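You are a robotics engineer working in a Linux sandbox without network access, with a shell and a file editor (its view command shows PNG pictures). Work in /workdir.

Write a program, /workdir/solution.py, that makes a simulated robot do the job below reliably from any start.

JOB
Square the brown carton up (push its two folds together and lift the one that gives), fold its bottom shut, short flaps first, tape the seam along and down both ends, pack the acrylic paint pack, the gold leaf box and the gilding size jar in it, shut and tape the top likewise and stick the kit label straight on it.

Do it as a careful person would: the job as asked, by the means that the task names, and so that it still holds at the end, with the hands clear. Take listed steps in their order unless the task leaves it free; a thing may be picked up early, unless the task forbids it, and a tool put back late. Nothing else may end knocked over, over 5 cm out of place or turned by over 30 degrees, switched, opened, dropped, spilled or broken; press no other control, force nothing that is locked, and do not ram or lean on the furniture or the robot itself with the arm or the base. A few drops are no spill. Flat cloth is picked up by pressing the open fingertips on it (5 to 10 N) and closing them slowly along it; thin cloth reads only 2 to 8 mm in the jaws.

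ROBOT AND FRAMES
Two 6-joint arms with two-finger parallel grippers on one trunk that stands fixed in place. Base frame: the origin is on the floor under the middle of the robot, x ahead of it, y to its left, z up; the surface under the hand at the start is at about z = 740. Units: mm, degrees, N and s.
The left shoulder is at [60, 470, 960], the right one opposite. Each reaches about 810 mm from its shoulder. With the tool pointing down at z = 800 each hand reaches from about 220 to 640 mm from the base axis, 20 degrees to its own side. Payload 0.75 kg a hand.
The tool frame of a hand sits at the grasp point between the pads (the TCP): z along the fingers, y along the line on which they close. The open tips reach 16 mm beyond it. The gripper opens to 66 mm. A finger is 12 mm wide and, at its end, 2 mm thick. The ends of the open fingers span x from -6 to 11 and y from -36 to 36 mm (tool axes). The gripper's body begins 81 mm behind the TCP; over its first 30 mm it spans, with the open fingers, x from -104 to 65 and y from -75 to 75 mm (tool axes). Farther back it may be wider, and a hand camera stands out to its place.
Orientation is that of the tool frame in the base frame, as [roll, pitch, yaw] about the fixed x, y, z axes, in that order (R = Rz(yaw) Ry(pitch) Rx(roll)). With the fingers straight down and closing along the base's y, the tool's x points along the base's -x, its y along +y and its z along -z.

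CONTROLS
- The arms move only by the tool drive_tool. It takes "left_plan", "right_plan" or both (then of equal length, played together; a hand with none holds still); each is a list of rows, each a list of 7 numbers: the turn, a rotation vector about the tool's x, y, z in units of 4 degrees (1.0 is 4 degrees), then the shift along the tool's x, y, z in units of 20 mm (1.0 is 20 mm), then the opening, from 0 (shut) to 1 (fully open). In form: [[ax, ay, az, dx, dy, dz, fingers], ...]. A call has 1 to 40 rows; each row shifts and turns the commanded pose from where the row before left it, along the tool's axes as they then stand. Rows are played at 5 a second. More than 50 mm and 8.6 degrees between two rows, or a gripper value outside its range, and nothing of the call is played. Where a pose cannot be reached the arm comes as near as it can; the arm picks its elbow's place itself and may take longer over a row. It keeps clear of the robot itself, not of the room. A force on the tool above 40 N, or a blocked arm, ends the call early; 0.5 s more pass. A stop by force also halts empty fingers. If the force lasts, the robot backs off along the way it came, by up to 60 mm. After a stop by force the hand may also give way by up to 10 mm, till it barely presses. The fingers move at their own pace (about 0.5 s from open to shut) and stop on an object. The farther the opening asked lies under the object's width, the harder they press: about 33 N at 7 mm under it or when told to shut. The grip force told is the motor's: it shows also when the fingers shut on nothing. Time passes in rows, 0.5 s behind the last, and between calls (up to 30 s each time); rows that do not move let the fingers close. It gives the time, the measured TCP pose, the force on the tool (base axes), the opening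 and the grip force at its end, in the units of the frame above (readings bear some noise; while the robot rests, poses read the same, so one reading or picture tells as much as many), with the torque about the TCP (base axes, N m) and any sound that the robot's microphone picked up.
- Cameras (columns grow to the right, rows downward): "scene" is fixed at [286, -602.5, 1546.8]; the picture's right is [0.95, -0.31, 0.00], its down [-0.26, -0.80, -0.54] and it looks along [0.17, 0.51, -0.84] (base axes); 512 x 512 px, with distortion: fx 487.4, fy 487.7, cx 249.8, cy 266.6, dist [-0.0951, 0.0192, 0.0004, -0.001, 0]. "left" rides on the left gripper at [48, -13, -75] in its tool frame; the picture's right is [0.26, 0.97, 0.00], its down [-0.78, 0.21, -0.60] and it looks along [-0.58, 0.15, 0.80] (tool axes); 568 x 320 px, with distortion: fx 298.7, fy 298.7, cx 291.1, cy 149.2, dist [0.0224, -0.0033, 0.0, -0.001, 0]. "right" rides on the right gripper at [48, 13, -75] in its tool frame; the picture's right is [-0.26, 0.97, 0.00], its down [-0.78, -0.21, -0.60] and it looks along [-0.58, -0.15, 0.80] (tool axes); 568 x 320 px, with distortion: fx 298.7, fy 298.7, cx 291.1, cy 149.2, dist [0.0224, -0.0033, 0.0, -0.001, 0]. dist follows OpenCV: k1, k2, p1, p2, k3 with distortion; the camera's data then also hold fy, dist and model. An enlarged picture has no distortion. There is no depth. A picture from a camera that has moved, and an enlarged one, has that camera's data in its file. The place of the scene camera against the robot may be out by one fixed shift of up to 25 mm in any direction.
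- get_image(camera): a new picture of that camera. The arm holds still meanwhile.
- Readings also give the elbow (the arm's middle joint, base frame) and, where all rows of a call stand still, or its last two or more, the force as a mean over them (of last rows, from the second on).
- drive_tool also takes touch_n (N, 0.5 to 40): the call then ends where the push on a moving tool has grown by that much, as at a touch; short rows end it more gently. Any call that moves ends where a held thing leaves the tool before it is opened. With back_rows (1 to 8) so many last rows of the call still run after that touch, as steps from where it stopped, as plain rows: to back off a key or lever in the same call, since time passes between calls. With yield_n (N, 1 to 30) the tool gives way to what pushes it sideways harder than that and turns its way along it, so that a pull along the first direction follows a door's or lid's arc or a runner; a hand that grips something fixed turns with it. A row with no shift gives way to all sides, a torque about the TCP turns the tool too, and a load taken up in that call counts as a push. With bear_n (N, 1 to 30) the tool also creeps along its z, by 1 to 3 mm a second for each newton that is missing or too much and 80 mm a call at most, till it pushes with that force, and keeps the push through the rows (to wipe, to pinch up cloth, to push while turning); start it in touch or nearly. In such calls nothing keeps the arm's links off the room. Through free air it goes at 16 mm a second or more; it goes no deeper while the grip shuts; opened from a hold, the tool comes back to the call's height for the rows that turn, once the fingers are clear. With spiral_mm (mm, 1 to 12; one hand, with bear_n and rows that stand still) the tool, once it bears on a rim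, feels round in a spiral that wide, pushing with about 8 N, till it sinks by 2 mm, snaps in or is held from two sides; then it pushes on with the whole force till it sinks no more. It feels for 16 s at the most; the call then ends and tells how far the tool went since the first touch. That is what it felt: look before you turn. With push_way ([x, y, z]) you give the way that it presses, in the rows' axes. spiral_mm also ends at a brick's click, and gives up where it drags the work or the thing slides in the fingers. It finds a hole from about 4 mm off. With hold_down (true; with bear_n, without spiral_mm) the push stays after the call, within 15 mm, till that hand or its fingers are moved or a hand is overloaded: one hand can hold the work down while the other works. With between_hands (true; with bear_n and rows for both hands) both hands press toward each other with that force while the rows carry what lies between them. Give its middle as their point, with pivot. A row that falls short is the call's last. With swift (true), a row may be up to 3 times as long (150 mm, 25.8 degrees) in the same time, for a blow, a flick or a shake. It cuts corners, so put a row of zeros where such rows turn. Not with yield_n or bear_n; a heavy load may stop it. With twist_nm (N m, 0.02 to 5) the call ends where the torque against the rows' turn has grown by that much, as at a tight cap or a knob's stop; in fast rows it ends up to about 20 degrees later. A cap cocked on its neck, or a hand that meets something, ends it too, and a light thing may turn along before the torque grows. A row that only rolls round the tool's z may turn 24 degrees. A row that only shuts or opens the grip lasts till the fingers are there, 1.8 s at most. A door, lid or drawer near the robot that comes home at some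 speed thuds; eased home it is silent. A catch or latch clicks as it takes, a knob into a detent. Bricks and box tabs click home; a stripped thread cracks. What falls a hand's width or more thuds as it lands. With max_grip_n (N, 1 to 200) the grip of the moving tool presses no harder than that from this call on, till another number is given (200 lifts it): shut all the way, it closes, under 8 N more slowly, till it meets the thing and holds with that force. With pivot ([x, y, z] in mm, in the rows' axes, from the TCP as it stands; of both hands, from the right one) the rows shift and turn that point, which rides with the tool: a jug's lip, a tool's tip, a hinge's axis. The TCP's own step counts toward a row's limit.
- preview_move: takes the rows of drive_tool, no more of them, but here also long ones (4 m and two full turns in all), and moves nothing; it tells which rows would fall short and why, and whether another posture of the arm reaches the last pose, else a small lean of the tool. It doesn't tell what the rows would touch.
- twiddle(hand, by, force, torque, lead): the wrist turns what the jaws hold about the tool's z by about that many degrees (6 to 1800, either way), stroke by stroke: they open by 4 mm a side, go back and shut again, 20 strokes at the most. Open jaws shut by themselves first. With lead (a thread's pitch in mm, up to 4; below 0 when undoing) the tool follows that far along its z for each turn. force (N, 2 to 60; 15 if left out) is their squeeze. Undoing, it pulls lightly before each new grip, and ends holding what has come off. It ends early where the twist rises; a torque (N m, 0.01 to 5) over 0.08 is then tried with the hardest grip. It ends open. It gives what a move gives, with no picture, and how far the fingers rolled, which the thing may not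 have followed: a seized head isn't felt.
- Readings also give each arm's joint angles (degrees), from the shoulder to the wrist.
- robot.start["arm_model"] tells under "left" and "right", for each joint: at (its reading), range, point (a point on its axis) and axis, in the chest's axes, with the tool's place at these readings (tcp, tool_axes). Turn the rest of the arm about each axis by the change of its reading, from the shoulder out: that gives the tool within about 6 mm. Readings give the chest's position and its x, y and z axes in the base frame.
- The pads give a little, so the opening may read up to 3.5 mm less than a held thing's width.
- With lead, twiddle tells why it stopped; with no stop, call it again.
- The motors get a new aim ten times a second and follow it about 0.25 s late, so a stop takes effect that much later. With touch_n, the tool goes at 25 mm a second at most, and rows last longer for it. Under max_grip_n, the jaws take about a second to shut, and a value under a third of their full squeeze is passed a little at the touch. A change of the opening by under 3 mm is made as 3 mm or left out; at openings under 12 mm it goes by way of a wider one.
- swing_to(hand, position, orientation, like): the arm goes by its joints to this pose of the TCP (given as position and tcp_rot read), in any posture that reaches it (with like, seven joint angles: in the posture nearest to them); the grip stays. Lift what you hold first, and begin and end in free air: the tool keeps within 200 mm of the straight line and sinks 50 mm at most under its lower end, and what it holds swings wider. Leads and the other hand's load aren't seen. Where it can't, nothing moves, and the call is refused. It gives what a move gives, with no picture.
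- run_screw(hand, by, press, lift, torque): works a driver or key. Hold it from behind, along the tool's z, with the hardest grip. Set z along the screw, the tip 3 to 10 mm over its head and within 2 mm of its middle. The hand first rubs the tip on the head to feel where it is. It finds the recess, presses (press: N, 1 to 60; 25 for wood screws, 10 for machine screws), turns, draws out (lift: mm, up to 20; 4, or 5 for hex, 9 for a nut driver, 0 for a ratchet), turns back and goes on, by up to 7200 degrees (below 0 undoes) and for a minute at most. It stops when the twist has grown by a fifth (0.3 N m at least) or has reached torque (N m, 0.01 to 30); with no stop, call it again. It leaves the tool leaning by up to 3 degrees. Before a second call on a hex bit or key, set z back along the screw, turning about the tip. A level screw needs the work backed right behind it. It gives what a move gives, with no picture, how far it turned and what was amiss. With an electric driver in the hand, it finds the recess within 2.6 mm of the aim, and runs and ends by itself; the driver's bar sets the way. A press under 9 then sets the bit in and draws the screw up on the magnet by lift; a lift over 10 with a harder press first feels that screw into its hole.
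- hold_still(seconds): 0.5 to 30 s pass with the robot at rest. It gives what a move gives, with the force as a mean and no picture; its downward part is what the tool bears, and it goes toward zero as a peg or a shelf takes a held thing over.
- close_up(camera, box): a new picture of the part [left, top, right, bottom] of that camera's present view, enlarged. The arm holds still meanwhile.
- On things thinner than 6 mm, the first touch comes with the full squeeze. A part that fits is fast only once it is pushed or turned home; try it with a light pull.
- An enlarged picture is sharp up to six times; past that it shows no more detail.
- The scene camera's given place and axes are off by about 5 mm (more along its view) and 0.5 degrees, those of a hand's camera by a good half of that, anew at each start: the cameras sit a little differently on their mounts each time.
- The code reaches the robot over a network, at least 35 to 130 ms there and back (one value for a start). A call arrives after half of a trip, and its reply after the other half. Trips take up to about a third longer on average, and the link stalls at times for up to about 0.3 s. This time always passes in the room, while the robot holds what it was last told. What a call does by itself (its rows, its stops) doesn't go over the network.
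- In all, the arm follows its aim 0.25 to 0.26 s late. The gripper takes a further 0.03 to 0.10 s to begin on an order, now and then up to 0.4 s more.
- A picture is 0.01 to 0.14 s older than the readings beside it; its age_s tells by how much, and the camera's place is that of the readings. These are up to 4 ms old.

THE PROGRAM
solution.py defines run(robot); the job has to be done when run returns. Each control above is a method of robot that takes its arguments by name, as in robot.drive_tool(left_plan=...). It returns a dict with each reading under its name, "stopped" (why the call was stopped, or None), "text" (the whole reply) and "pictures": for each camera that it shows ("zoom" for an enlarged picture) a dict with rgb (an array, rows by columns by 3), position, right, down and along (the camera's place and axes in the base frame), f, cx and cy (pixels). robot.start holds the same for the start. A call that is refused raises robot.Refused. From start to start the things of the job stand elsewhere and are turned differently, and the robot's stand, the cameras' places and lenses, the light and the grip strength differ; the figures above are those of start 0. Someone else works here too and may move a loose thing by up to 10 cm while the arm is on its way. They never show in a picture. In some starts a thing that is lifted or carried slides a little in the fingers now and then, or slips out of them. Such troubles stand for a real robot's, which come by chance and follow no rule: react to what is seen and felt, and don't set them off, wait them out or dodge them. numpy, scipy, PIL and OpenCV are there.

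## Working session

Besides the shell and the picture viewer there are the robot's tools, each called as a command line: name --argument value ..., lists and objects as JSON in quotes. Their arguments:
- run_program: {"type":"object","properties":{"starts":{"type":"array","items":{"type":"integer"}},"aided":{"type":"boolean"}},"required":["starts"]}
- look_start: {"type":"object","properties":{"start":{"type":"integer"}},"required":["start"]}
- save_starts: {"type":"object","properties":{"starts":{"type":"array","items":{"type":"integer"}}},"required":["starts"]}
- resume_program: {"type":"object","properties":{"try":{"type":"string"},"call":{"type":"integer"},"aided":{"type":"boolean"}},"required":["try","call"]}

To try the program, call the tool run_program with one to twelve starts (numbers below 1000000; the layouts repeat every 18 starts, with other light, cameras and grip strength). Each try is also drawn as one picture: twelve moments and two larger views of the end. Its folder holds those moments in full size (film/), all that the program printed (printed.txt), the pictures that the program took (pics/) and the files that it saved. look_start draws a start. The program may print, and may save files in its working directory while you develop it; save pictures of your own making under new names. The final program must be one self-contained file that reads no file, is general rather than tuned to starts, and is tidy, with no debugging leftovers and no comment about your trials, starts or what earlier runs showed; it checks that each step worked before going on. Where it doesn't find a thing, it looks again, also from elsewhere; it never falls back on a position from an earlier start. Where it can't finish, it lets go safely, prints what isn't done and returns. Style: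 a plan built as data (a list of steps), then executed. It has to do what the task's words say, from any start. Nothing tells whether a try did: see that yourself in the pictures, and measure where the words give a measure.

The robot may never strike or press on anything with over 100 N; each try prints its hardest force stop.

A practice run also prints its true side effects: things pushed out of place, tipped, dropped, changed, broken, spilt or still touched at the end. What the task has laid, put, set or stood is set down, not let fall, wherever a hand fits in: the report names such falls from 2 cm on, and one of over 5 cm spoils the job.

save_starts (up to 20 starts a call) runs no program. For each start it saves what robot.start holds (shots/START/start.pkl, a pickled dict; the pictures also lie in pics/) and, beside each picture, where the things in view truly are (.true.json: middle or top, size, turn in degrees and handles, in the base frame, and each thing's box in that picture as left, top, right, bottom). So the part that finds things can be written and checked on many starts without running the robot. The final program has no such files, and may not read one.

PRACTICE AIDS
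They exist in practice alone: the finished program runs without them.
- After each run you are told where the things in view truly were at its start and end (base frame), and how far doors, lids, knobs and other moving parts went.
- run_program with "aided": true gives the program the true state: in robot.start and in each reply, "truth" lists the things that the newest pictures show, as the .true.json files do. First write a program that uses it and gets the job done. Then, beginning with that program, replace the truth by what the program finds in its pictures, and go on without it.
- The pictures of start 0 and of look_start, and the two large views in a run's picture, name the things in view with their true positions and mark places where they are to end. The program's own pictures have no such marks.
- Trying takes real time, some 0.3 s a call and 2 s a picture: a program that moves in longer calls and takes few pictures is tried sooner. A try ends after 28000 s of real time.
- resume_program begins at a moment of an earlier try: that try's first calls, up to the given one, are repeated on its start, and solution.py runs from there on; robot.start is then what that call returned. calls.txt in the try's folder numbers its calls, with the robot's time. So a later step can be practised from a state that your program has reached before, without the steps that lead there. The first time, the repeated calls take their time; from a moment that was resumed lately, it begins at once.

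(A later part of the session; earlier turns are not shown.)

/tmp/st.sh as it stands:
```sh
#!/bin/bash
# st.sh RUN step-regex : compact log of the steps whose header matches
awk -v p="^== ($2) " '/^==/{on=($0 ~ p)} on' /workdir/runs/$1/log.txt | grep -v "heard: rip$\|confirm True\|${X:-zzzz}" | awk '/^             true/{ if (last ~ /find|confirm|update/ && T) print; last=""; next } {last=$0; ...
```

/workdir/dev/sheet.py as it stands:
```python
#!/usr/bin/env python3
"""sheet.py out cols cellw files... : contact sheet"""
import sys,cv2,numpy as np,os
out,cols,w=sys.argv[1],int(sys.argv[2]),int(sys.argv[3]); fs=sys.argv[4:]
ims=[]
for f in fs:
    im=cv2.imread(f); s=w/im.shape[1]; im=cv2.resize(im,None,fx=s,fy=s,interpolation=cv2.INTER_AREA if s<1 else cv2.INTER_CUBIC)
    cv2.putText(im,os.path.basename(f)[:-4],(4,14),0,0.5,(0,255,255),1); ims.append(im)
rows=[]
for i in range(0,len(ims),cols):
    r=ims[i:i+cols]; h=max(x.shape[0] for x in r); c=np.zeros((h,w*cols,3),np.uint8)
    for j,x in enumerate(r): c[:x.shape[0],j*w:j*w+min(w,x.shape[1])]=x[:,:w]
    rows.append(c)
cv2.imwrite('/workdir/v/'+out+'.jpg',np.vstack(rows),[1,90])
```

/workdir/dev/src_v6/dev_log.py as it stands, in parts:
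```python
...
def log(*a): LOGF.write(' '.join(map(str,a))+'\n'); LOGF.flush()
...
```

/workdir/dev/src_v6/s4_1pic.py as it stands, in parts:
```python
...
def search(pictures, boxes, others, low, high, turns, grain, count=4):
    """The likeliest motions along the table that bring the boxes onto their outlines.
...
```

```bash
cd /workdir; ls runs | tail -3; cut -c1-330 runs/099_start100/log.txt | sed 's/  */ /g' | head -50; cd runs/099_start100; python ../../dev/sheet.py a 4 380 snap_*move*.jpg
```

```text
098_start98
098_start99
099_start100
== 10 stand it top up (call 373, t 0, real 609)
 380 confirm True [146/153 d1.4 n1 p3] ly [ 354.9 -101.2 818.5] x [ -0.1 100. 0. ] z [100. 0.1 0. ] sh 87 fl [90. 1.]
 true ly [ 353.3 -101.9 818.4] x [ 0.6 -100. 0.1] z [100. 0.6 -0. ] sh 88 fl [90. 0.]
 386 confirm True [141/141 d3.7 n1 p3] ly [ 354.9 -101.2 818.5] x [ -0.1 100. 0. ] z [100. 0.1 0. ] sh 87 fl [90. 1.]
 true ly [ 353.3 -101.9 818.4] x [ 0.6 -100. 0.1] z [100. 0.6 -0. ] sh 88 fl [90. 0.]
 390 take l [324 8 842] e[-0.9 -1.4 -0.4] r0.3 F[-3 7 6] w48.5 q[ 38 50 102 -70 -79 -64] dq[0 0 0 0 0 0] | r [ 329 -212 845] e[1.5 0.5 2. ] r0.6 F[-1 -7 0] w46.5 q[ 9 42 132 -82 -89 -85] dq[ 0 -1 0 0 0 0]
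 true ly [ 353.2 -102.9 818.6] x [ 1.4 -100. -0.3] z [100. 1.4 -0.2] sh 88 fl [90. 1.]
 392 move l [320 6 943] e[-5.4 -3. -0.6] r0.8 F[ 6 -1 -4] w48.5 q[ 39 34 106 -72 -76 -53] dq[1 0 0 0 0 0] | r [ 324 -213 941] e[-3.9 0.4 -2.8] r0.7 F[ 5 -5 -8] w46.9 q[ 9 20 138 -83 -87 -68] dq[0 0 0 0 0 0]
 true ly [ 348. -102.9 917.3] x [ 0.8 -100. -2.5] z [100. 0.8 -1.6] sh 88 fl [90. 1.]
 394 move l [320 27 949] e[-5.7 -2.9 0.3] r1.2 F[ 6 -2 -5] w48.5 q[ 37 32 113 -68 -77 -47] dq[ 1 0 0 0 0 -1] | r [ 324 -191 946] e[-4.3 1.2 -2.6] r1.0 F[ 4 -4 -8] w46.9 q[ 14 18 138 -77 -84 -56] dq[ 0 0 0 -1 0 0]
 true ly [342.3 -81.9 918.1] x [ 0.3 -100. -2.6] z [ 97.6 0.9 -21.6] sh 88 fl [90. 1.]
 396 move l [322 47 952] e[-5.3 -3.2 -0.4] r1.1 F[ 6 -2 -6] w48.5 q[ 36 29 118 -65 -78 -39] dq[1 0 0 0 0 0] | r [ 323 -170 950] e[-5.5 1.5 -2.7] r1.1 F[ 3 -3 -8] w46.9 q[ 18 17 139 -72 -80 -44] dq[ 0 0 0 -1 0 0]
 true ly [336.4 -61.4 918.1] x [ -1.1 -100. -2. ] z [ 91.2 -0.2 -41. ] sh 88 fl [90. 1.]
 398 move l [324 67 955] e[-5.4 -3.5 -0.3] r1.1 F[ 5 0 -6] w48.5 q[ 34 25 124 -62 -77 -30] dq[ 1 0 0 0 0 -1] | r [ 327 -150 953] e[-3.5 1.5 -2.3] r1.2 F[-1 -6 -7] w46.9 q[ 23 15 137 -68 -75 -31] dq[ 0 0 0 -1 0 0]
 true ly [333.2 -40.7 919.1] x [ -0.6 -100. -1.7] z [ 82.2 0.4 -57. ] sh 88 fl [90. 1.]
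 400 move l [328 87 956] e[-3.2 -3.8 -1.2] r0.9 F[ 5 0 -6] w48.5 q[ 32 22 128 -62 -75 -20] dq[ 1 0 0 0 0 -1] | r [ 329 -129 956] e[-4.1 1.7 -0.7] r1.0 F[ 0 -4 -7] w46.9 q[ 27 14 136 -65 -69 -18] dq[ 0 0 0 -1 0 0]
 true up [329.2 -20.6 919.9] az 88.7 tilt 44 sh 92 fl [ 0. 0. 1. -0.] [90. 0. 90. 90.]
 402 move l [336 88 956] e[-3.4 -2.9 -0.1] r0.9 F[ 5 1 -7] w48.2 q[ 32 20 128 -62 -70 -6] dq[1 0 0 0 0 0] | r [ 334 -129 957] e[-5.9 2.3 0.5] r1.1 F[-1 -1 -7] w46.9 q[ 27 13 134 -68 -66 -3] dq[ 1 0 0 -1 0 0]
 true ly [364.5 -20. 913.7] x [ -2.5 -100. -1.2] z [ 92.9 -1.9 -36.9] sh 88 fl [90. 1.]
 404 move l [342 87 954] e[-4.6 -3.9 -0.9] r0.8 F[-2 4 -7] w48.5 q[ 32 18 127 -65 -65 9] dq[1 0 0 0 0 0] | r [ 343 -129 956] e[-4.2 1.5 1. ] r0.7 F[-3 -5 -5] w46.9 q[ 26 12 132 -72 -64 11] dq[0 0 0 0 0 0]
 true ly [369.8 -21.2 906.1] x [ -1.9 -100. -0. ] z [ 89.4 -1.7 -44.7] sh 88 fl [90. 1.]
 406 move l [347 87 952] e[-5.5 -3.9 -0.6] r0.9 F[-1 4 -6] w48.2 q[ 31 17 125 -71 -60 25] dq[1 0 0 0 0 0] | r [ 350 -130 951] e[-3.7 0.7 -1.6] r0.7 F[-6 -6 1] w46.9 q[ 25 13 129 -77 -62 27] dq[0 0 0 0 0 0]
 true ly [366.6 -21. 897.3] x [ -1.5 -100. -1.2] z [ 79.3 -0.5 -60.9] sh 88 fl [90. 1.]
 408 move l [353 87 949] e[-5.6 -3.8 0.5] r0.8 F[-7 6 0] w48.5 q[ 31 17 121 -78 -58 43] dq[1 0 0 0 0 0] | r [ 356 -130 945] e[-3.4 1. -2.9] r0.8 F[-7 -7 2] w46.9 q[ 24 14 125 -83 -62 42] dq[0 0 0 0 0 0]
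 true up [362.2 -20.5 890.4] az 89.0 tilt 42 sh 92 fl [0. 0. 1. 0.] [90. 0. 90. 90.]
 410 move l [357 87 825] e[-1.9 -4.2 5. ] r0.7 F[-4 6 5] w48.2 q[ 30 38 120 -68 -64 21] dq[ 1 -1 0 0 0 0] | r [ 360 -131 824] e[1. 0. 4.2] r0.6 F[-4 -6 6] w46.9 q[ 24 37 124 -73 -68 19] dq[0 0 0 0 0 0]
 true ly [416.7 -21. 818.4] x [ -0.8 -100. 0. ] z [100. -0.8 -0.1] sh 88 fl [90. 1.]
 412 move l [357 87 824] e[-2.1 -4.3 3.8] r0.6 F[-5 6 5] w48.5 q[ 31 38 120 -67 -64 21] dq[1 0 0 0 0 0] | r [ 359 -131 823] e[0.5 0.2 3.1] r0.6 F[-2 -6 6] w46.9 q[ 24 37 124 -73 -68 19] dq[0 0 0 0 0 0]
 true ly [416.6 -21. 818.4] x [ -0.7 -100. 0. ] z [100. -0.7 -0.1] sh 88 fl [90. 1.]
 415 leave l [360 121 855] e[ 1.4 0.4 -5.3] r0.4 F[ 5 -4 -7] w48.2 q[ 25 31 124 -74 -65 25] dq[ 0 1 0 0 0 -1] | r [ 358 -163 857] e[-0.8 -2.3 -3.3] r0.9 F[ 4 2 -6] w46.9 q[ 19 29 128 -79 -67 24] dq[0 0 1 0 1 0]
 true ly [416.8 -20.4 818.4] x [ -1. -100. 0.2] z [100. -1. -0.1] sh 88 fl [90. 1.]
 416 find None [162/189 d1.4 n28 p3] ly [343.7 -22.7 818.5] x [ -1.2 100. -0. ] z [100. 1.2 0. ] sh 88 fl [ 3. 90.]
 true ly [416.4 -22.7 818.4] x [ -0.9 -100. 0.2] z [100. -0.9 -0. ] sh 88 fl [90. 1.]
!! Setback at 'stand it top up': it has not worked
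 true ly [416.8 -20.4 818.4] x [ -1. -100. 0.2] z [100. -1. -0.1] sh 88 fl [90. 1.]
enough
```

View /workdir/v/a.jpg

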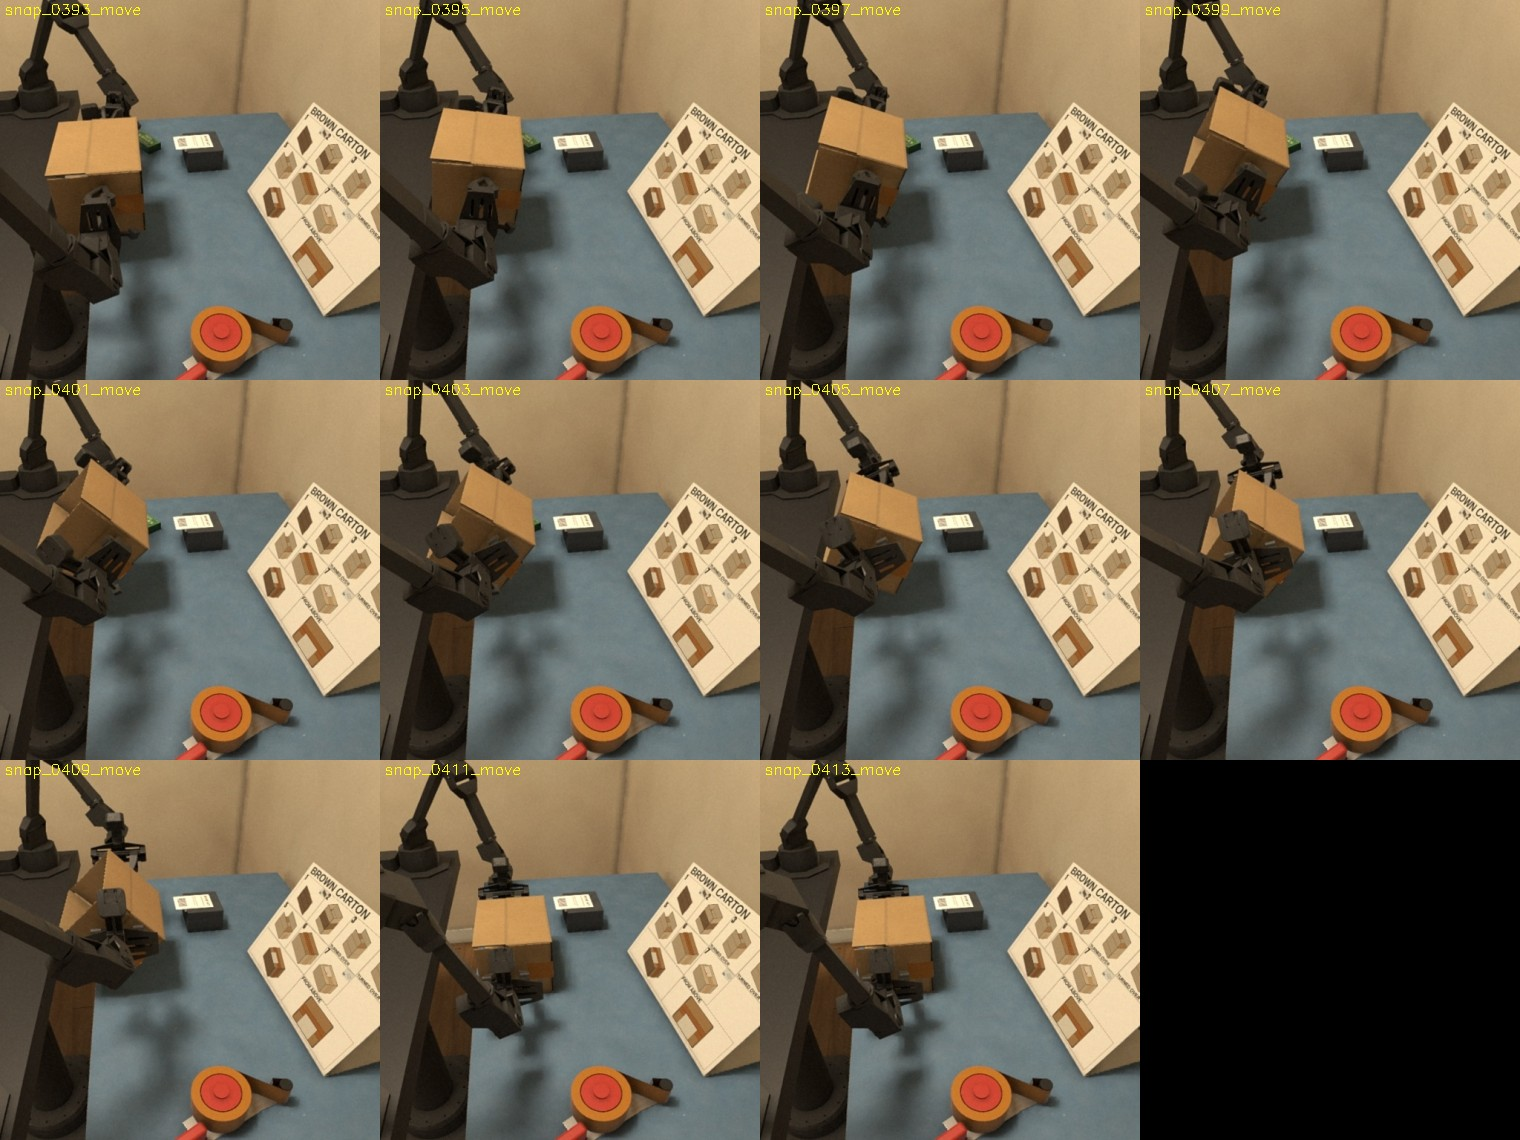

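```bash
cd /workdir; head -12 runs/098_start101/log.txt | cut -c1-200;  T=1 W=190 /tmp/st.sh 098_start101 '1' | grep -v " away " | head -30; cd runs/098_start101; ls look* snap* | tr '\n' ' '
```

```text
== 0 find the things (call 0, t 0, real 1)
    calibrated 2810 2950 21
    edges 225.0 345.0 gauge [ 6.1 -0.1  0. ] -0.5 offs [ 0.5  0.7 -0.7 -1.3 -1.1 -0.8] [ 1.4 -0.2 -0.1 -4.3 -0.5  4.7]
       ly [ 528.9 -286.4  746.1] x [   2.3 -100.     0. ] z [-100.    -2.3    0. ] sh 2 fl [0. 0.]
       tape gun [ 430.4 -648.2] -6 err [0.9 0.1] -0.6
       label feeder [549.7 -13.2] 0 err [-1.1  0.1] -0.2
       leaflet [ 669.9 -368.1] -5
       acrylic paint pack [381.9 100.8] -72 err [-1.9 -0.3] -1.2
       gold leaf box [331.5 -65.7] -53 err [1.1 1.8] -1.1
       gilding size jar [546.2 106.5] 0 err [-3.6  0.8] 0.0
== 1 lay the flat carton ready (call 65, t 176, real 496)
      66 confirm True [70/71 d1.4 n1 p2] acrylic paint pack [382.4 100. ] -72 err [-1.4 -1.1] -1.3
== 1 lay the flat carton ready (call 65, t 176)
 78 lift l [382 103 830] e[-0.3 2.4 -3.7] r0.5 F[1 0 -6] w51.1
 85 down l [316 307 754] e[1.2 0 -1] r0.5 F[-1 0 2] w51.1
 87 find None [38/46 d1.1 n2 p2] acrylic paint pack [319 307.7] 2 err [-1.6 0.1] 1.1
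 91 confirm False [56/56 d1.2 n1 p2] gold leaf box [329.7 -69.2] -52 err [-0.7 -1.7] -0.4
 93 find None [56/56 d1.2 n1 p2] gold leaf box [329.8 -69.2] -52 err [-0.6 -1.7] -0.4
 107 lift l [329 -70 838] e[-0.6 -0.8 0.2] r0.3 F[1 -1 -6] w48.7
 114 down l [466 305 761] e[1.2 -1.6 1.7] r0.5 F[-1 1 3] w48.7
 116 find None [46/53 d1.2 n4 p2] gold leaf box [466.6 305.3] 1 err [-2 0.9] 0.1
 true ly [528.9 -286.4 746.2] x [2.3 -100 -0.1] z [-100 -2.3 0] sh 2 fl [0 0]
 139 take l [427 -135 758] e[2 -1.3 3.8] r0.5 F[-3 3 11] w0.0 | r [514 -401 758] e[2.4 0.5 4.3] r0.6 F[-8 0 14] w0.0
 140 move l [295 -28 748] e[0.7 3 -5.6] r1.0 F[4 -6 -4] w0.0 | r [321 -313 756] e[5.2 -1.7 2] r0.7 F[5 1 1] w0.0
 142 find None [264/298 d0.6 n5 p3] ly [449.8 -291.1 746.1] x [-85.8 -51.3 0] z [-51.3 85.8 0] sh 2 fl [0 0]
 true ly [449.9 -290.9 746.3] x [-86.1 -50.8 -0.1] z [-50.8 86.1 0] sh 2 fl [0 0]
!! Setback at 'lay the flat carton ready': it has not worked
 true ly [445.3 -290.3 746.3] x [-85.7 -51.5 -0.1] z [-51.5 85.7 0] sh 2 fl [0 0]
 148 find None [288/359 d0.5 n6 p3] ly [449.5 -290.6 746.1] x [-85.6 -51.8 0] z [-51.8 85.6 0] sh 2 fl [0 0]
 true ly [449.9 -290.9 746.3] x [-86.1 -50.8 -0.1] z [-50.8 86.1 0] sh 2 fl [0 0]
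== 1 lay the flat carton ready (call 151, t 321)
!! Setback at 'lay the flat carton ready': no room or reach to square the carton
 true ly [445.3 -290.3 746.3] x [-85.7 -51.5 -0.1] z [-51.5 85.7 0] sh 2 fl [0 0]
 154 find None [341/398 d0.5 n2 p3] ly [449.6 -290.3 746.1] x [-85.5 -51.9 0] z [-51.9 85.5 0] sh 2 fl [0 0]
 true ly [449.9 -290.9 746.3] x [-86.1 -50.8 -0.1] z [-50.8 86.1 0] sh 2 fl [0 0]
== 1 lay the flat carton ready (call 157, t 356)
!! Setback at 'lay the flat carton ready': no room or reach to square the carton
 true ly [445.3 -290.3 746.3] x [-85.7 -51.6 -0.1] z [-51.6 85.7 0] sh 2 fl [0 0]
 160 find None [338/350 d0.5 n1 p3] ly [450 -290.2 746.1] x [-85.5 -51.9 0] z [-51.9 85.5 0] sh 2 fl [0 0]
 true ly [449.8 -290.8 746.3] x [-86.1 -50.8 -0.1] z [-50.8 86.1 0] sh 2 fl [0 0]
== 1 lay the flat carton ready (call 163, t 390)
!! Setback at 'lay the flat carton ready': no room or reach to square the carton
look_0066_confirm.jpg look_0073_confirm.jpg look_0087_find.jpg look_0091_confirm.jpg look_0093_find.jpg look_0096_confirm.jpg look_0102_confirm.jpg look_0116_find.jpg look_0127_confirm.jpg look_0135_confirm.jpg look_0142_find.jpg look_0148_find.jpg look_0154_find.jpg look_0160_find.jpg look_0166_find.jpg look_0172_find.jpg snap_0146_setback.jpg snap_0152_setback.jpg snap_0158_setback.jpg snap_0164_setback.jpg snap_0170_setback.jpg snap_0176_setback.jpg 
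```

```bash
cd /workdir; for s in 96 97 106 107 99 100 103 105; do echo "-- $s"; W=200 /tmp/st.sh 098_start$s '2' | grep "down\|touch\|squeeze\|lift\|Setback" | sed 's/ r[0-9]\.[0-9]//g; s/ w[0-9.]*//g' | cut -c1-130| head -14; done
```

```text
-- 96
== 2 push its folds together and lift the one that gives (call 103, t 318)
 119 down l [387 -5 741] e[0.7 1.8 -0.5] F[-6 7 4] | r [395 -393 741] e[1.6 0.1 0.8] F[-6 -2 8]
 120 touch l [388 -6 741] e[1.4 6.5 -0.3] F[-6 9 7] | r [395 -375 744] e[2.6 -0.7 0.4] F[-2 -2 -5]
 121 squeeze l [382 -7 741] e[-5.1 -0.4 -0.2] F[6 8 0] | r [395 -372 745] e[2 4 1.4] F[-1 -15 -3]
 122 lift l [384 -3 741] e[-3 3.5 -0.3] F[-1 12 2] | r [396 -358 819] e[3.5 -1.3 1.4] F[7 -12 -1]
 123 lift l [381 -5 741] e[-5.5 1.3 -0.1] F[3 15 -1] | r [393 -371 744] e[-0.3 5.4 -0] F[-1 -16 7]
 124 squeeze l [384 -3 741] e[-3 3.6 -0.2] F[-2 3 0] | r [393 -372 743] e[0.2 3 -1.3] F[-6 -1 3]
!! Setback at 'push its folds together and lift the one that gives': the fold does not give
== 2 push its folds together and lift the one that gives (call 133, t 358)
 147 down l [397 -1 741] e[2.1 2.1 -0.3] F[-6 6 3] | r [381 -390 741] e[-1.6 0.1 0.5] F[-2 -2 9]
 148 touch l [397 -4 741] e[2.5 5.1 -0.6] F[-7 8 4] | r [383 -373 743] e[-0.3 -2.2 -0.2] F[-6 -4 4]
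 149 squeeze l [390 -5 741] e[-4.5 -1.4 -0.2] F[8 13 1] | r [384 -373 743] e[0.7 1.3 -0.6] F[6 -18 1]
 150 lift l [389 -4 741] e[-5.7 -0.7 -0.3] F[5 4 0] | r [382 -345 821] e[-1.7 8.9 3.3] F[6 -7 0]
-- 97
== 2 push its folds together and lift the one that gives (call 113, t 285)
 129 down l [390 53 740] e[0 -0.3 -1.3] F[-1 3 8] | r [392 -336 740] e[0.6 -2.2 -0.1] F[0 -1 3]
 130 touch l [391 51 740] e[1 3.9 -1.3] F[-8 10 12] | r [392 -319 743] e[0.7 -4.1 -0.1] F[-6 -3 3]
 131 squeeze l [382 47 740] e[-7.7 -4.1 -1.1] F[7 9 0] | r [389 -319 742] e[-1.8 1 -0.9] F[6 -12 -4]
 132 lift l [384 49 740] e[-5.8 -1.3 -1.4] F[4 9 2] | r [395 -305 817] e[4.2 -4.7 0.5] F[6 -13 0]
 133 lift l [383 49 740] e[-6.9 -1.9 -1.1] F[2 15 0] | r [387 -317 742] e[-4.2 3.6 -0.7] F[-2 -15 6]
 134 squeeze l [385 50 740] e[-4.4 -1.1 -1] F[1 -2 -1] | r [389 -319 742] e[-1.8 0.2 -0.7] F[-2 0 1]
!! Setback at 'push its folds together and lift the one that gives': the fold does not give
== 2 push its folds together and lift the one that gives (call 143, t 326)
 157 down l [402 53 740] e[2.2 3.4 -1.2] F[-6 7 5] | r [362 -339 740] e[-2.3 -3.8 -0.5] F[-5 -2 4]
 158 touch l [403 50 740] e[4 6.5 -1.1] F[-7 10 8] | r [367 -321 741] e[1 -3.8 -1.3] F[-4 -4 3]
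 159 squeeze l [389 47 740] e[-10.5 -3.9 -1.3] F[6 13 0] | r [368 -319 744] e[2.1 2.2 1.2] F[6 -14 -1]
 160 lift l [391 50 740] e[-8.3 -0.5 -1.3] F[6 8 0] | r [367 -304 816] e[-0.3 -2.2 -0.4] F[6 -11 1]
 161 lift l [389 49 740] e[-10.1 -1.3 -1.3] F[4 18 -1] | r [362 -316 743] e[-3.5 5.3 0.6] F[-2 -16 10]
-- 106
== 2 push its folds together and lift the one that gives (call 85, t 244)
 101 down l [384 -16 740] e[-1 0.9 -1.2] F[-5 6 4] | r [383 -405 740] e[0 -1.1 -0.3] F[0 -1 6]
 102 touch l [385 -19 740] e[0.2 3.3 -1.4] F[-7 10 6] | r [385 -387 743] e[1.4 -2.1 0.3] F[-2 -1 -3]
 103 squeeze l [378 -21 740] e[-6.7 -1.8 -1.2] F[8 7 0] | r [386 -386 744] e[2.5 1.5 1.4] F[8 -14 -3]
 104 lift l [381 -17 740] e[-4.4 2.2 -1.5] F[4 8 -1] | r [385 -372 817] e[1.4 -3.9 0.8] F[8 -12 -1]
 105 lift l [379 -19 740] e[-6.1 0.5 -1.3] F[6 10 0] | r [381 -384 743] e[-2.3 3.6 0.2] F[0 -16 4]
 106 squeeze l [380 -18 742] e[-4.6 1.6 0.2] F[2 -4 -4] | r [383 -386 742] e[-0.3 0.7 -0.4] F[-3 0 3]
!! Setback at 'push its folds together and lift the one that gives': the fold does not give
== 2 push its folds together and lift the one that gives (call 115, t 283)
 129 down l [393 -16 740] e[2 2.3 -1.5] F[-4 4 7] | r [385 -405 741] e[4 -0.5 1.1] F[-5 -2 3]
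 130 touch l [394 -18 740] e[3.1 6.3 -1.5] F[-8 13 10] | r [385 -388 746] e[3 -1.9 1.9] F[-1 -1 -5]
 131 squeeze l [383 -21 740] e[-7.5 -2.8 -1.3] F[6 12 0] | r [387 -385 748] e[5 3.8 3.9] F[5 -16 -4]
 132 lift l [382 -21 741] e[-8.7 -2.7 -0.6] F[5 4 -1] | r [384 -361 823] e[1.7 7.4 4.8] F[6 -7 1]
-- 107
== 2 push its folds together and lift the one that gives (call 119, t 284)
 135 down l [375 -13 742] e[2.8 3 0.3] F[-8 10 9] | r [385 -403 742] e[1.8 -0.9 2.1] F[0 -2 6]
 136 touch l [376 -16 742] e[3.9 5.9 0.3] F[-7 12 10] | r [386 -386 747] e[3.8 -2.3 2.3] F[0 -1 -5]
 137 squeeze l [366 -18 742] e[-6.3 -1.7 0.3] F[3 10 1] | r [386 -383 749] e[3.3 4.1 3.4] F[5 -11 -4]
 138 lift l [368 -16 742] e[-4.4 0.2 0.3] F[2 6 2] | r [384 -370 822] e[2 -3.3 2.9] F[6 -12 -1]
 139 lift l [366 -16 742] e[-6 -0.5 0.4] F[2 12 2] | r [384 -380 750] e[1.7 6.9 4.8] F[-5 -14 11]
 140 squeeze l [371 -14 743] e[-1.5 1.9 1.3] F[1 -3 0] | r [384 -384 747] e[1.4 2 1.5] F[-2 0 3]
!! Setback at 'push its folds together and lift the one that gives': the fold does not give
== 2 push its folds together and lift the one that gives (call 149, t 329)
 163 down l [382 -14 742] e[0.5 1 0.1] F[-5 6 6] | r [353 -402 742] e[-0.1 -1 1.6] F[-4 -2 10]
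 164 touch l [383 -17 742] e[2.5 4.1 0.2] F[-8 11 9] | r [357 -384 746] e[2.5 -2.2 1.8] F[-1 -2 -5]
 165 squeeze l [377 -18 742] e[-4.4 -1.6 0.1] F[10 8 0] | r [358 -384 747] e[3.7 1.1 2.6] F[2 -19 -3]
 166 lift l [376 -17 743] e[-5.4 -0.7 1.1] F[5 6 0] | r [356 -359 821] e[0.2 6.3 2.6] F[6 -8 0]
-- 99
== 2 push its folds together and lift the one that gives (call 140, t 324)
 156 down l [402 -29 742] e[-0.5 0.1 0] F[-5 8 8] | r [403 -416 740] e[0.1 0.4 0.2] F[0 -1 4]
 157 touch l [404 -32 741] e[1.2 3.1 -0.1] F[-7 13 9] | r [406 -399 745] e[2.6 -1.7 2.1] F[-2 -2 -6]
 158 squeeze l [397 -33 741] e[-5.2 -1.4 -0] F[8 8 -1] | r [406 -398 747] e[3.3 1.7 3.7] F[4 -16 -3]
 159 lift l [396 -33 742] e[-6.7 -1.2 0] F[4 4 0] | r [403 -375 821] e[0.2 4.9 3.4] F[7 -10 2]
-- 100
== 2 push its folds together and lift the one that gives (call 112, t 283)
 137 down l [394 -22 743] e[-0.2 -1.2 1.7] F[-7 7 5] | r [381 -409 740] e[-2.3 -1 -0] F[-4 -3 7]
 138 touch l [395 -24 743] e[0.9 3 1.5] F[-8 12 7] | r [385 -391 744] e[1.8 -2.1 0.7] F[2 -2 -6]
 139 squeeze l [394 -24 743] e[-0.5 -0.5 1.3] F[7 10 0] | r [386 -390 746] e[2 1.9 2.8] F[4 -15 -4]
 140 lift l [392 -24 742] e[-2.4 -0.2 0.9] F[6 6 -1] | r [385 -366 821] e[0.4 5.5 3.8] F[6 -8 0]
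-- 103
== 2 push its folds together and lift the one that gives (call 113, t 297)
 134 down l [381 -36 742] e[0.8 1.2 0] F[-7 9 8] | r [376 -424 739] e[-0.2 -0.2 -0.6] F[2 -2 6]
 135 touch l [383 -39 741] e[2.6 4.2 -0.1] F[-9 15 12] | r [378 -407 743] e[2 -2.6 0.5] F[-1 -3 -6]
 136 squeeze l [379 -39 742] e[-0.9 -0.9 0.5] F[4 12 0] | r [378 -406 744] e[1.7 2.3 1.3] F[3 -16 -3]
 137 lift l [378 -39 742] e[-1.7 -0.8 0.6] F[3 6 0] | r [376 -381 818] e[-0.7 6.8 1.8] F[6 -7 0]
-- 105
== 2 push its folds together and lift the one that gives (call 137, t 312)
 153 down l [376 -18 742] e[2.5 1.4 0.7] F[-2 4 6] | r [371 -407 741] e[0.6 -0.4 1] F[-7 -3 10]
 154 touch l [378 -21 742] e[3.8 4.6 0.8] F[-7 12 9] | r [374 -389 746] e[2.9 -0.9 2.3] F[-2 -2 -5]
 155 squeeze l [373 -21 742] e[-0.3 0.4 0.7] F[7 9 -1] | r [374 -386 747] e[3.2 4 2.9] F[3 -14 -6]
 156 lift l [371 -21 742] e[-2.6 0.2 0.5] F[4 4 -1] | r [371 -363 821] e[-0.3 6.1 3.2] F[7 -6 0]
```

```bash
cd /workdir; T=1 W=170 /tmp/st.sh 098_start107 '3|6' | grep -v " away " | head -42; T=1 W=170 /tmp/st.sh 098_start99 '21' | grep -v " away " | head -16; cat > /tmp/jumps.py <<'E'
import re,sys,glob,numpy as np
for f in sorted(sum((glob.glob(f'/workdir/runs/{p}*/log.txt') for p in sys.argv[1:]),[])):
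    L=open(f).read().split('\n'); step=''
    for i,l in enumerate(L):
        if l.startswith('=='): step=l[:28]
        m=re.search(r'confirm False \[(\d+)/(\d+)',l)
        if m and int(m[1])<.55*int(m[2]): print(f.split('/')[-2],step,re.sub(' +',' ',l)[:90],'|',re.sub(' +',' ',L[i+1])[:60])
E
python /tmp/jumps.py 096 098 | cut -c1-200 | head -30
```

```text
== 3 square the carton up (call 173, t 368)
 STOP stopped in row 6 (left hand): the held thing left the tool; the commanded pose is now the measured one
 185 lift l [422 128 839] e[0 0 0] r0.0 F[-2 3 0] w29.0
!! Setback at 'square the carton up': a move was stopped: stopped in row 6 (left hand): the held thing left the tool; the commanded pose is now the measured one
 true ly [369.9 -192.3 775.8] x [-9.7 -99.5 0.2] z [-99.5 9.7 0.1] sh 25 fl [0 0]
 188 find None [61/61 d1.0 n1 p2] gilding size jar [423.3 132] -0 err [-0.1 -0.3] 0.0
 190 find None [162/166 d0.9 n1 p2] ly [367.2 -190.9 775.4] x [-9.2 -99.6 0] z [-99.6 9.2 0] sh 25 fl [0 3]
 true ly [367.6 -191.1 775.8] x [-9.5 -99.5 0.2] z [-99.5 9.5 0.1] sh 25 fl [0 0]
 192 find None [162/165 d0.9 n1 p2] ly [367.2 -190.9 775.4] x [-9.3 -99.6 0] z [-99.6 9.3 0] sh 25 fl [1 3]
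 true ly [367.6 -191.1 775.8] x [-9.5 -99.5 0.2] z [-99.5 9.5 0.1] sh 25 fl [0 0]
 194 find None [163/165 d0.9 n1 p2] ly [367.1 -190.9 775.3] x [-9.2 -99.6 0] z [-99.6 9.2 0] sh 25 fl [1 3]
 true ly [367.6 -191.1 775.8] x [-9.5 -99.5 0.2] z [-99.5 9.5 0.1] sh 25 fl [0 0]
== 3 square the carton up (call 196, t 397)
 206 lift l [422 135 843] e[-0.8 2.7 -4.2] r0.7 F[0 0 -5] w46.7
 213 down l [389 456 771] e[4.5 -0.7 3.3] r1.0 F[1 1 3] w46.7
 215 find None [44/45 d1.1 n1 p2] gilding size jar [395.9 455.6] 0 err [2 -0.6] 0.0
 true ly [367.6 -191.1 775.7] x [-9.6 -99.5 0.2] z [-99.5 9.6 0.1] sh 25 fl [0 0]
 235 down l [385 -12 742] e[1.6 -0.5 0.8] r0.2 F[-7 9 10] w0.0 | r [350 -346 801] e[-2.5 -1 -1.2] r0.7 F[-4 -1 4] w51.0
 236 touch l [386 -15 742] e[3.1 3 0.5] r0.4 F[-7 12 11] w0.0 | r [351 -346 800] e[-1.6 -0.7 -1.5] r0.4 F[-2 -1 3] w30.2
 237 lift l [386 -16 742] e[3.2 1.3 0.5] r0.1 F[1 3 8] w0.0 | r [364 -219 888] e[-0.5 0.1 1.5] r0.3 F[-6 -6 6] w41.5
 238 hold r [364 -218 888] e[-0.6 1.4 1.3] r0.4 F[-4 -4 14] w40.6
 240 bend r [371 -126 845] e[-2 0.4 0.1] r0.6 F[-6 -5 3] w62.9
 242 find None [175/182 d1.1 n1 p3] ly [374.5 -124.6 818.5] x [-8.5 -99.6 0] z [-99.6 8.5 0] sh 89 fl [0 1]
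 true ly [375.4 -123.2 818.6] x [-8.8 -99.6 -0.1] z [-99.6 8.8 0] sh 89 fl [0 0]
== 6 fold the long bottom flaps (call 292, t 619)
 310 press r [409 -131 910] e[2.5 0.2 1.7] r0.3 F[2 0 4] w63.8
 313 fold l [312 -98 935] e[-3.9 -1.5 3.4] r0.8 F[-1 -3 4] w2.6
 314 update None [130/139 d1.5 n1 p3] up [385.1 -145.8 866.5] az 129.1 tilt 0 sh 89 fl [-3 88 76 88] [-1 0 1 2]
 true up [386.1 -144.8 868] az 129.2 tilt 1 sh 88 fl [0 89 73 88] [-1 0 0 0]
!! Setback at 'fold the long bottom flaps': no room or reach to fold the long flaps
 true up [388.9 -146 867.8] az 129.0 tilt 1 sh 88 fl [0 89 74 88] [-1 0 0 0]
 320 find None [329/370 d0.6 n6 p3] up [340.9 -111 866.5] az 106.0 tilt 0 sh 87 fl [-0 88 36 88] [0 0 3 2]
 true up [341.3 -112.6 866.5] az 106.2 tilt 0 sh 88 fl [0 88 37 84] [1 0 1 0]
== 6 fold the long bottom flaps (call 363, t 762)
 382 fold l [315 -101 933] e[-2.9 -1.7 2.2] r0.9 F[-1 0 6] w2.3
 382 update None [149/178 d1.4 n2 p3] up [381.1 -161.7 866.5] az 122.4 tilt 0 sh 89 fl [-3 88 76 88] [1 -0 1 2]
 true up [382 -159.9 868.4] az 122.5 tilt 1 sh 90 fl [0 89 74 88] [1 0 1 0]
 391 fold r [448 -217 943] e[-1.7 0.7 2.8] r0.6 F[2 2 4] w2.6
 392 update None [90/106 d2.3 n2 p3] up [381.1 -161.7 866.5] az 122.4 tilt 0 sh 89 fl [66 88 45 88] [1 -0 1 2]
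 true up [376.9 -158.3 867.7] az 120.2 tilt 1 sh 89 fl [64 88 43 89] [1 0 0 0]
 401 catch l [338 -117 952] e[-2.7 -3.3 8.1] r1.4 F[0 -3 9] w63.2
 403 press l [338 -113 927] e[-5.7 -0.8 1.4] r0.8 F[2 -7 12] w52.5
== 21 make room for the label (call 755, t 1525)
 755 find None [172/187 d0.7 n7 p3] label feeder [586.6 17.4] 30 err [-1 1.3] -0.0
!! Setback at 'make room for the label': no room or reach to get at the label
 true up [370 -154 792.1] az 122.7 tilt 0 sh 93 fl [90 90 90 90] [0 0 0 0]
 766 find None [131/142 d0.6 n1 p1] up [368.8 -158.8 792.2] az 121.9 tilt 0 sh 93 fl [90 90 90 90] [90 90 90 90]
 true up [368.2 -160 792.2] az 121.9 tilt 0 sh 93 fl [90 90 90 90] [0 0 90 0]
096_start90 == 14 pack the gold leaf box  547 confirm False [11/34 d15.0 n1 p2] gold leaf box [291. 407.] 1 err [4.1 1.3] 0.6 |  549 find raised [14/15 d4.8 n40 p15] gold leaf box [291. 40
096_start90 == 14 pack the gold leaf box  608 confirm False [11/35 d15.0 n1 p2] gold leaf box [291. 407.] 1 err [4.1 1.3] 0.6 |  610 find raised [27/41 d2.0 n39 p15] gold leaf box [291. 40
096_start90 == 14 pack the gold leaf box  680 confirm False [12/35 d15.0 n1 p2] gold leaf box [291. 407.] 1 err [4.1 1.3] 0.6 |  682 find raised [28/40 d1.9 n39 p15] gold leaf box [291. 40
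096_start90 == 14 pack the gold leaf box  744 confirm False [12/35 d15.0 n1 p2] gold leaf box [291. 407.] 1 err [4.1 1.3] 0.6 |  746 find None [30/34 d1.8 n5 p2] gold leaf box [290. 410.5]
096_start90 == 14 pack the gold leaf box  752 confirm False [12/35 d15.0 n1 p2] gold leaf box [290. 410.5] 2 err [3.2 4.8] 1.7 |  754 find None [31/35 d1.9 n5 p2] gold leaf box [291.9 410.5
096_start90 == 14 pack the gold leaf box  760 confirm False [12/36 d15.0 n1 p2] gold leaf box [291.9 410.5] 2 err [5. 4.8] 1.5 |  762 find None [28/34 d2.0 n10 p2] gold leaf box [289.2 409.
096_start90 == 14 pack the gold leaf box  775 confirm False [9/32 d15.0 n1 p2] gold leaf box [289.2 409.6] -0 err [2.3 3.9] -0.4 |  778 find None [29/34 d1.7 n6 p2] gold leaf box [289.3 409.8
096_start91 == 4 stand it bottom up (cal  326 confirm False [12/52 d13.9 n1 p3] up [ 390.6 -108.5 866.5] az 102.4 tilt 0 sh 90 fl [ |  true up [380.5 -88.7 864. ] az 90.6 tilt 2 sh 90 fl [ 0. 86
096_start91 == 4 stand it bottom up (cal  403 confirm False [17/45 d13.5 n1 p3] up [ 388.9 -115.5 866.5] az 100.9 tilt 0 sh 89 fl [ |  true up [382.4 -91.1 864.2] az 90.1 tilt 2 sh 89 fl [ 0. 87
096_start92 == 9 lay it on its side (cal  357 confirm False [0/68 d15.0 n1 p2] acrylic paint pack [344.8 202.6] -18 err [34.5 82.6] |  360 find None [47/48 d1.2 n5 p2] acrylic paint pack [310.5 
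096_start94 == 1 lay the flat carton rea  98 confirm False [0/73 d15.0 n1 p2] gilding size jar [423.4 98.8] 0 err [ 41.2 -80.1] 0.0 |  101 find None [88/88 d1.0 n6 p2] gilding size jar [383.1 17
096_start95 == 14 pack the gold leaf box  596 confirm False [0/12 d15.0 n1 p2] gold leaf box [334.7 513.3] 2 err [-7.8 61.8] 1.2 |  599 find None [58/61 d1.0 n11 p2] gold leaf box [343.9 453.
098_start105 == 15 pack the gilding size   564 confirm False [9/17 d10.3 n1 p2] gilding size jar [440.1 356.7] -0 err [-4.3 -0.3] 0. |  566 find None [55/56 d1.4 n4 p2] gilding size jar [441.1 35
098_start96 == 14 pack the gold leaf box  514 confirm False [7/35 d5.9 n1 p2] gold leaf box [556.9 269.9] -22 err [-47.8 16.8] 23.2 |  516 find None [41/50 d1.4 n12 p2] gold leaf box [603.3 251.
098_start99 == 10 stand it top up (call   396 confirm False [4/12 d15.0 n1 p3] ly [ 367.4 -101.2 818.5] x [ -1.7 100. -0. ] z [100. |  true ly [ 367. -101.5 818.4] x [ 1.6 -100. 0.1] z [100. 1.6
```

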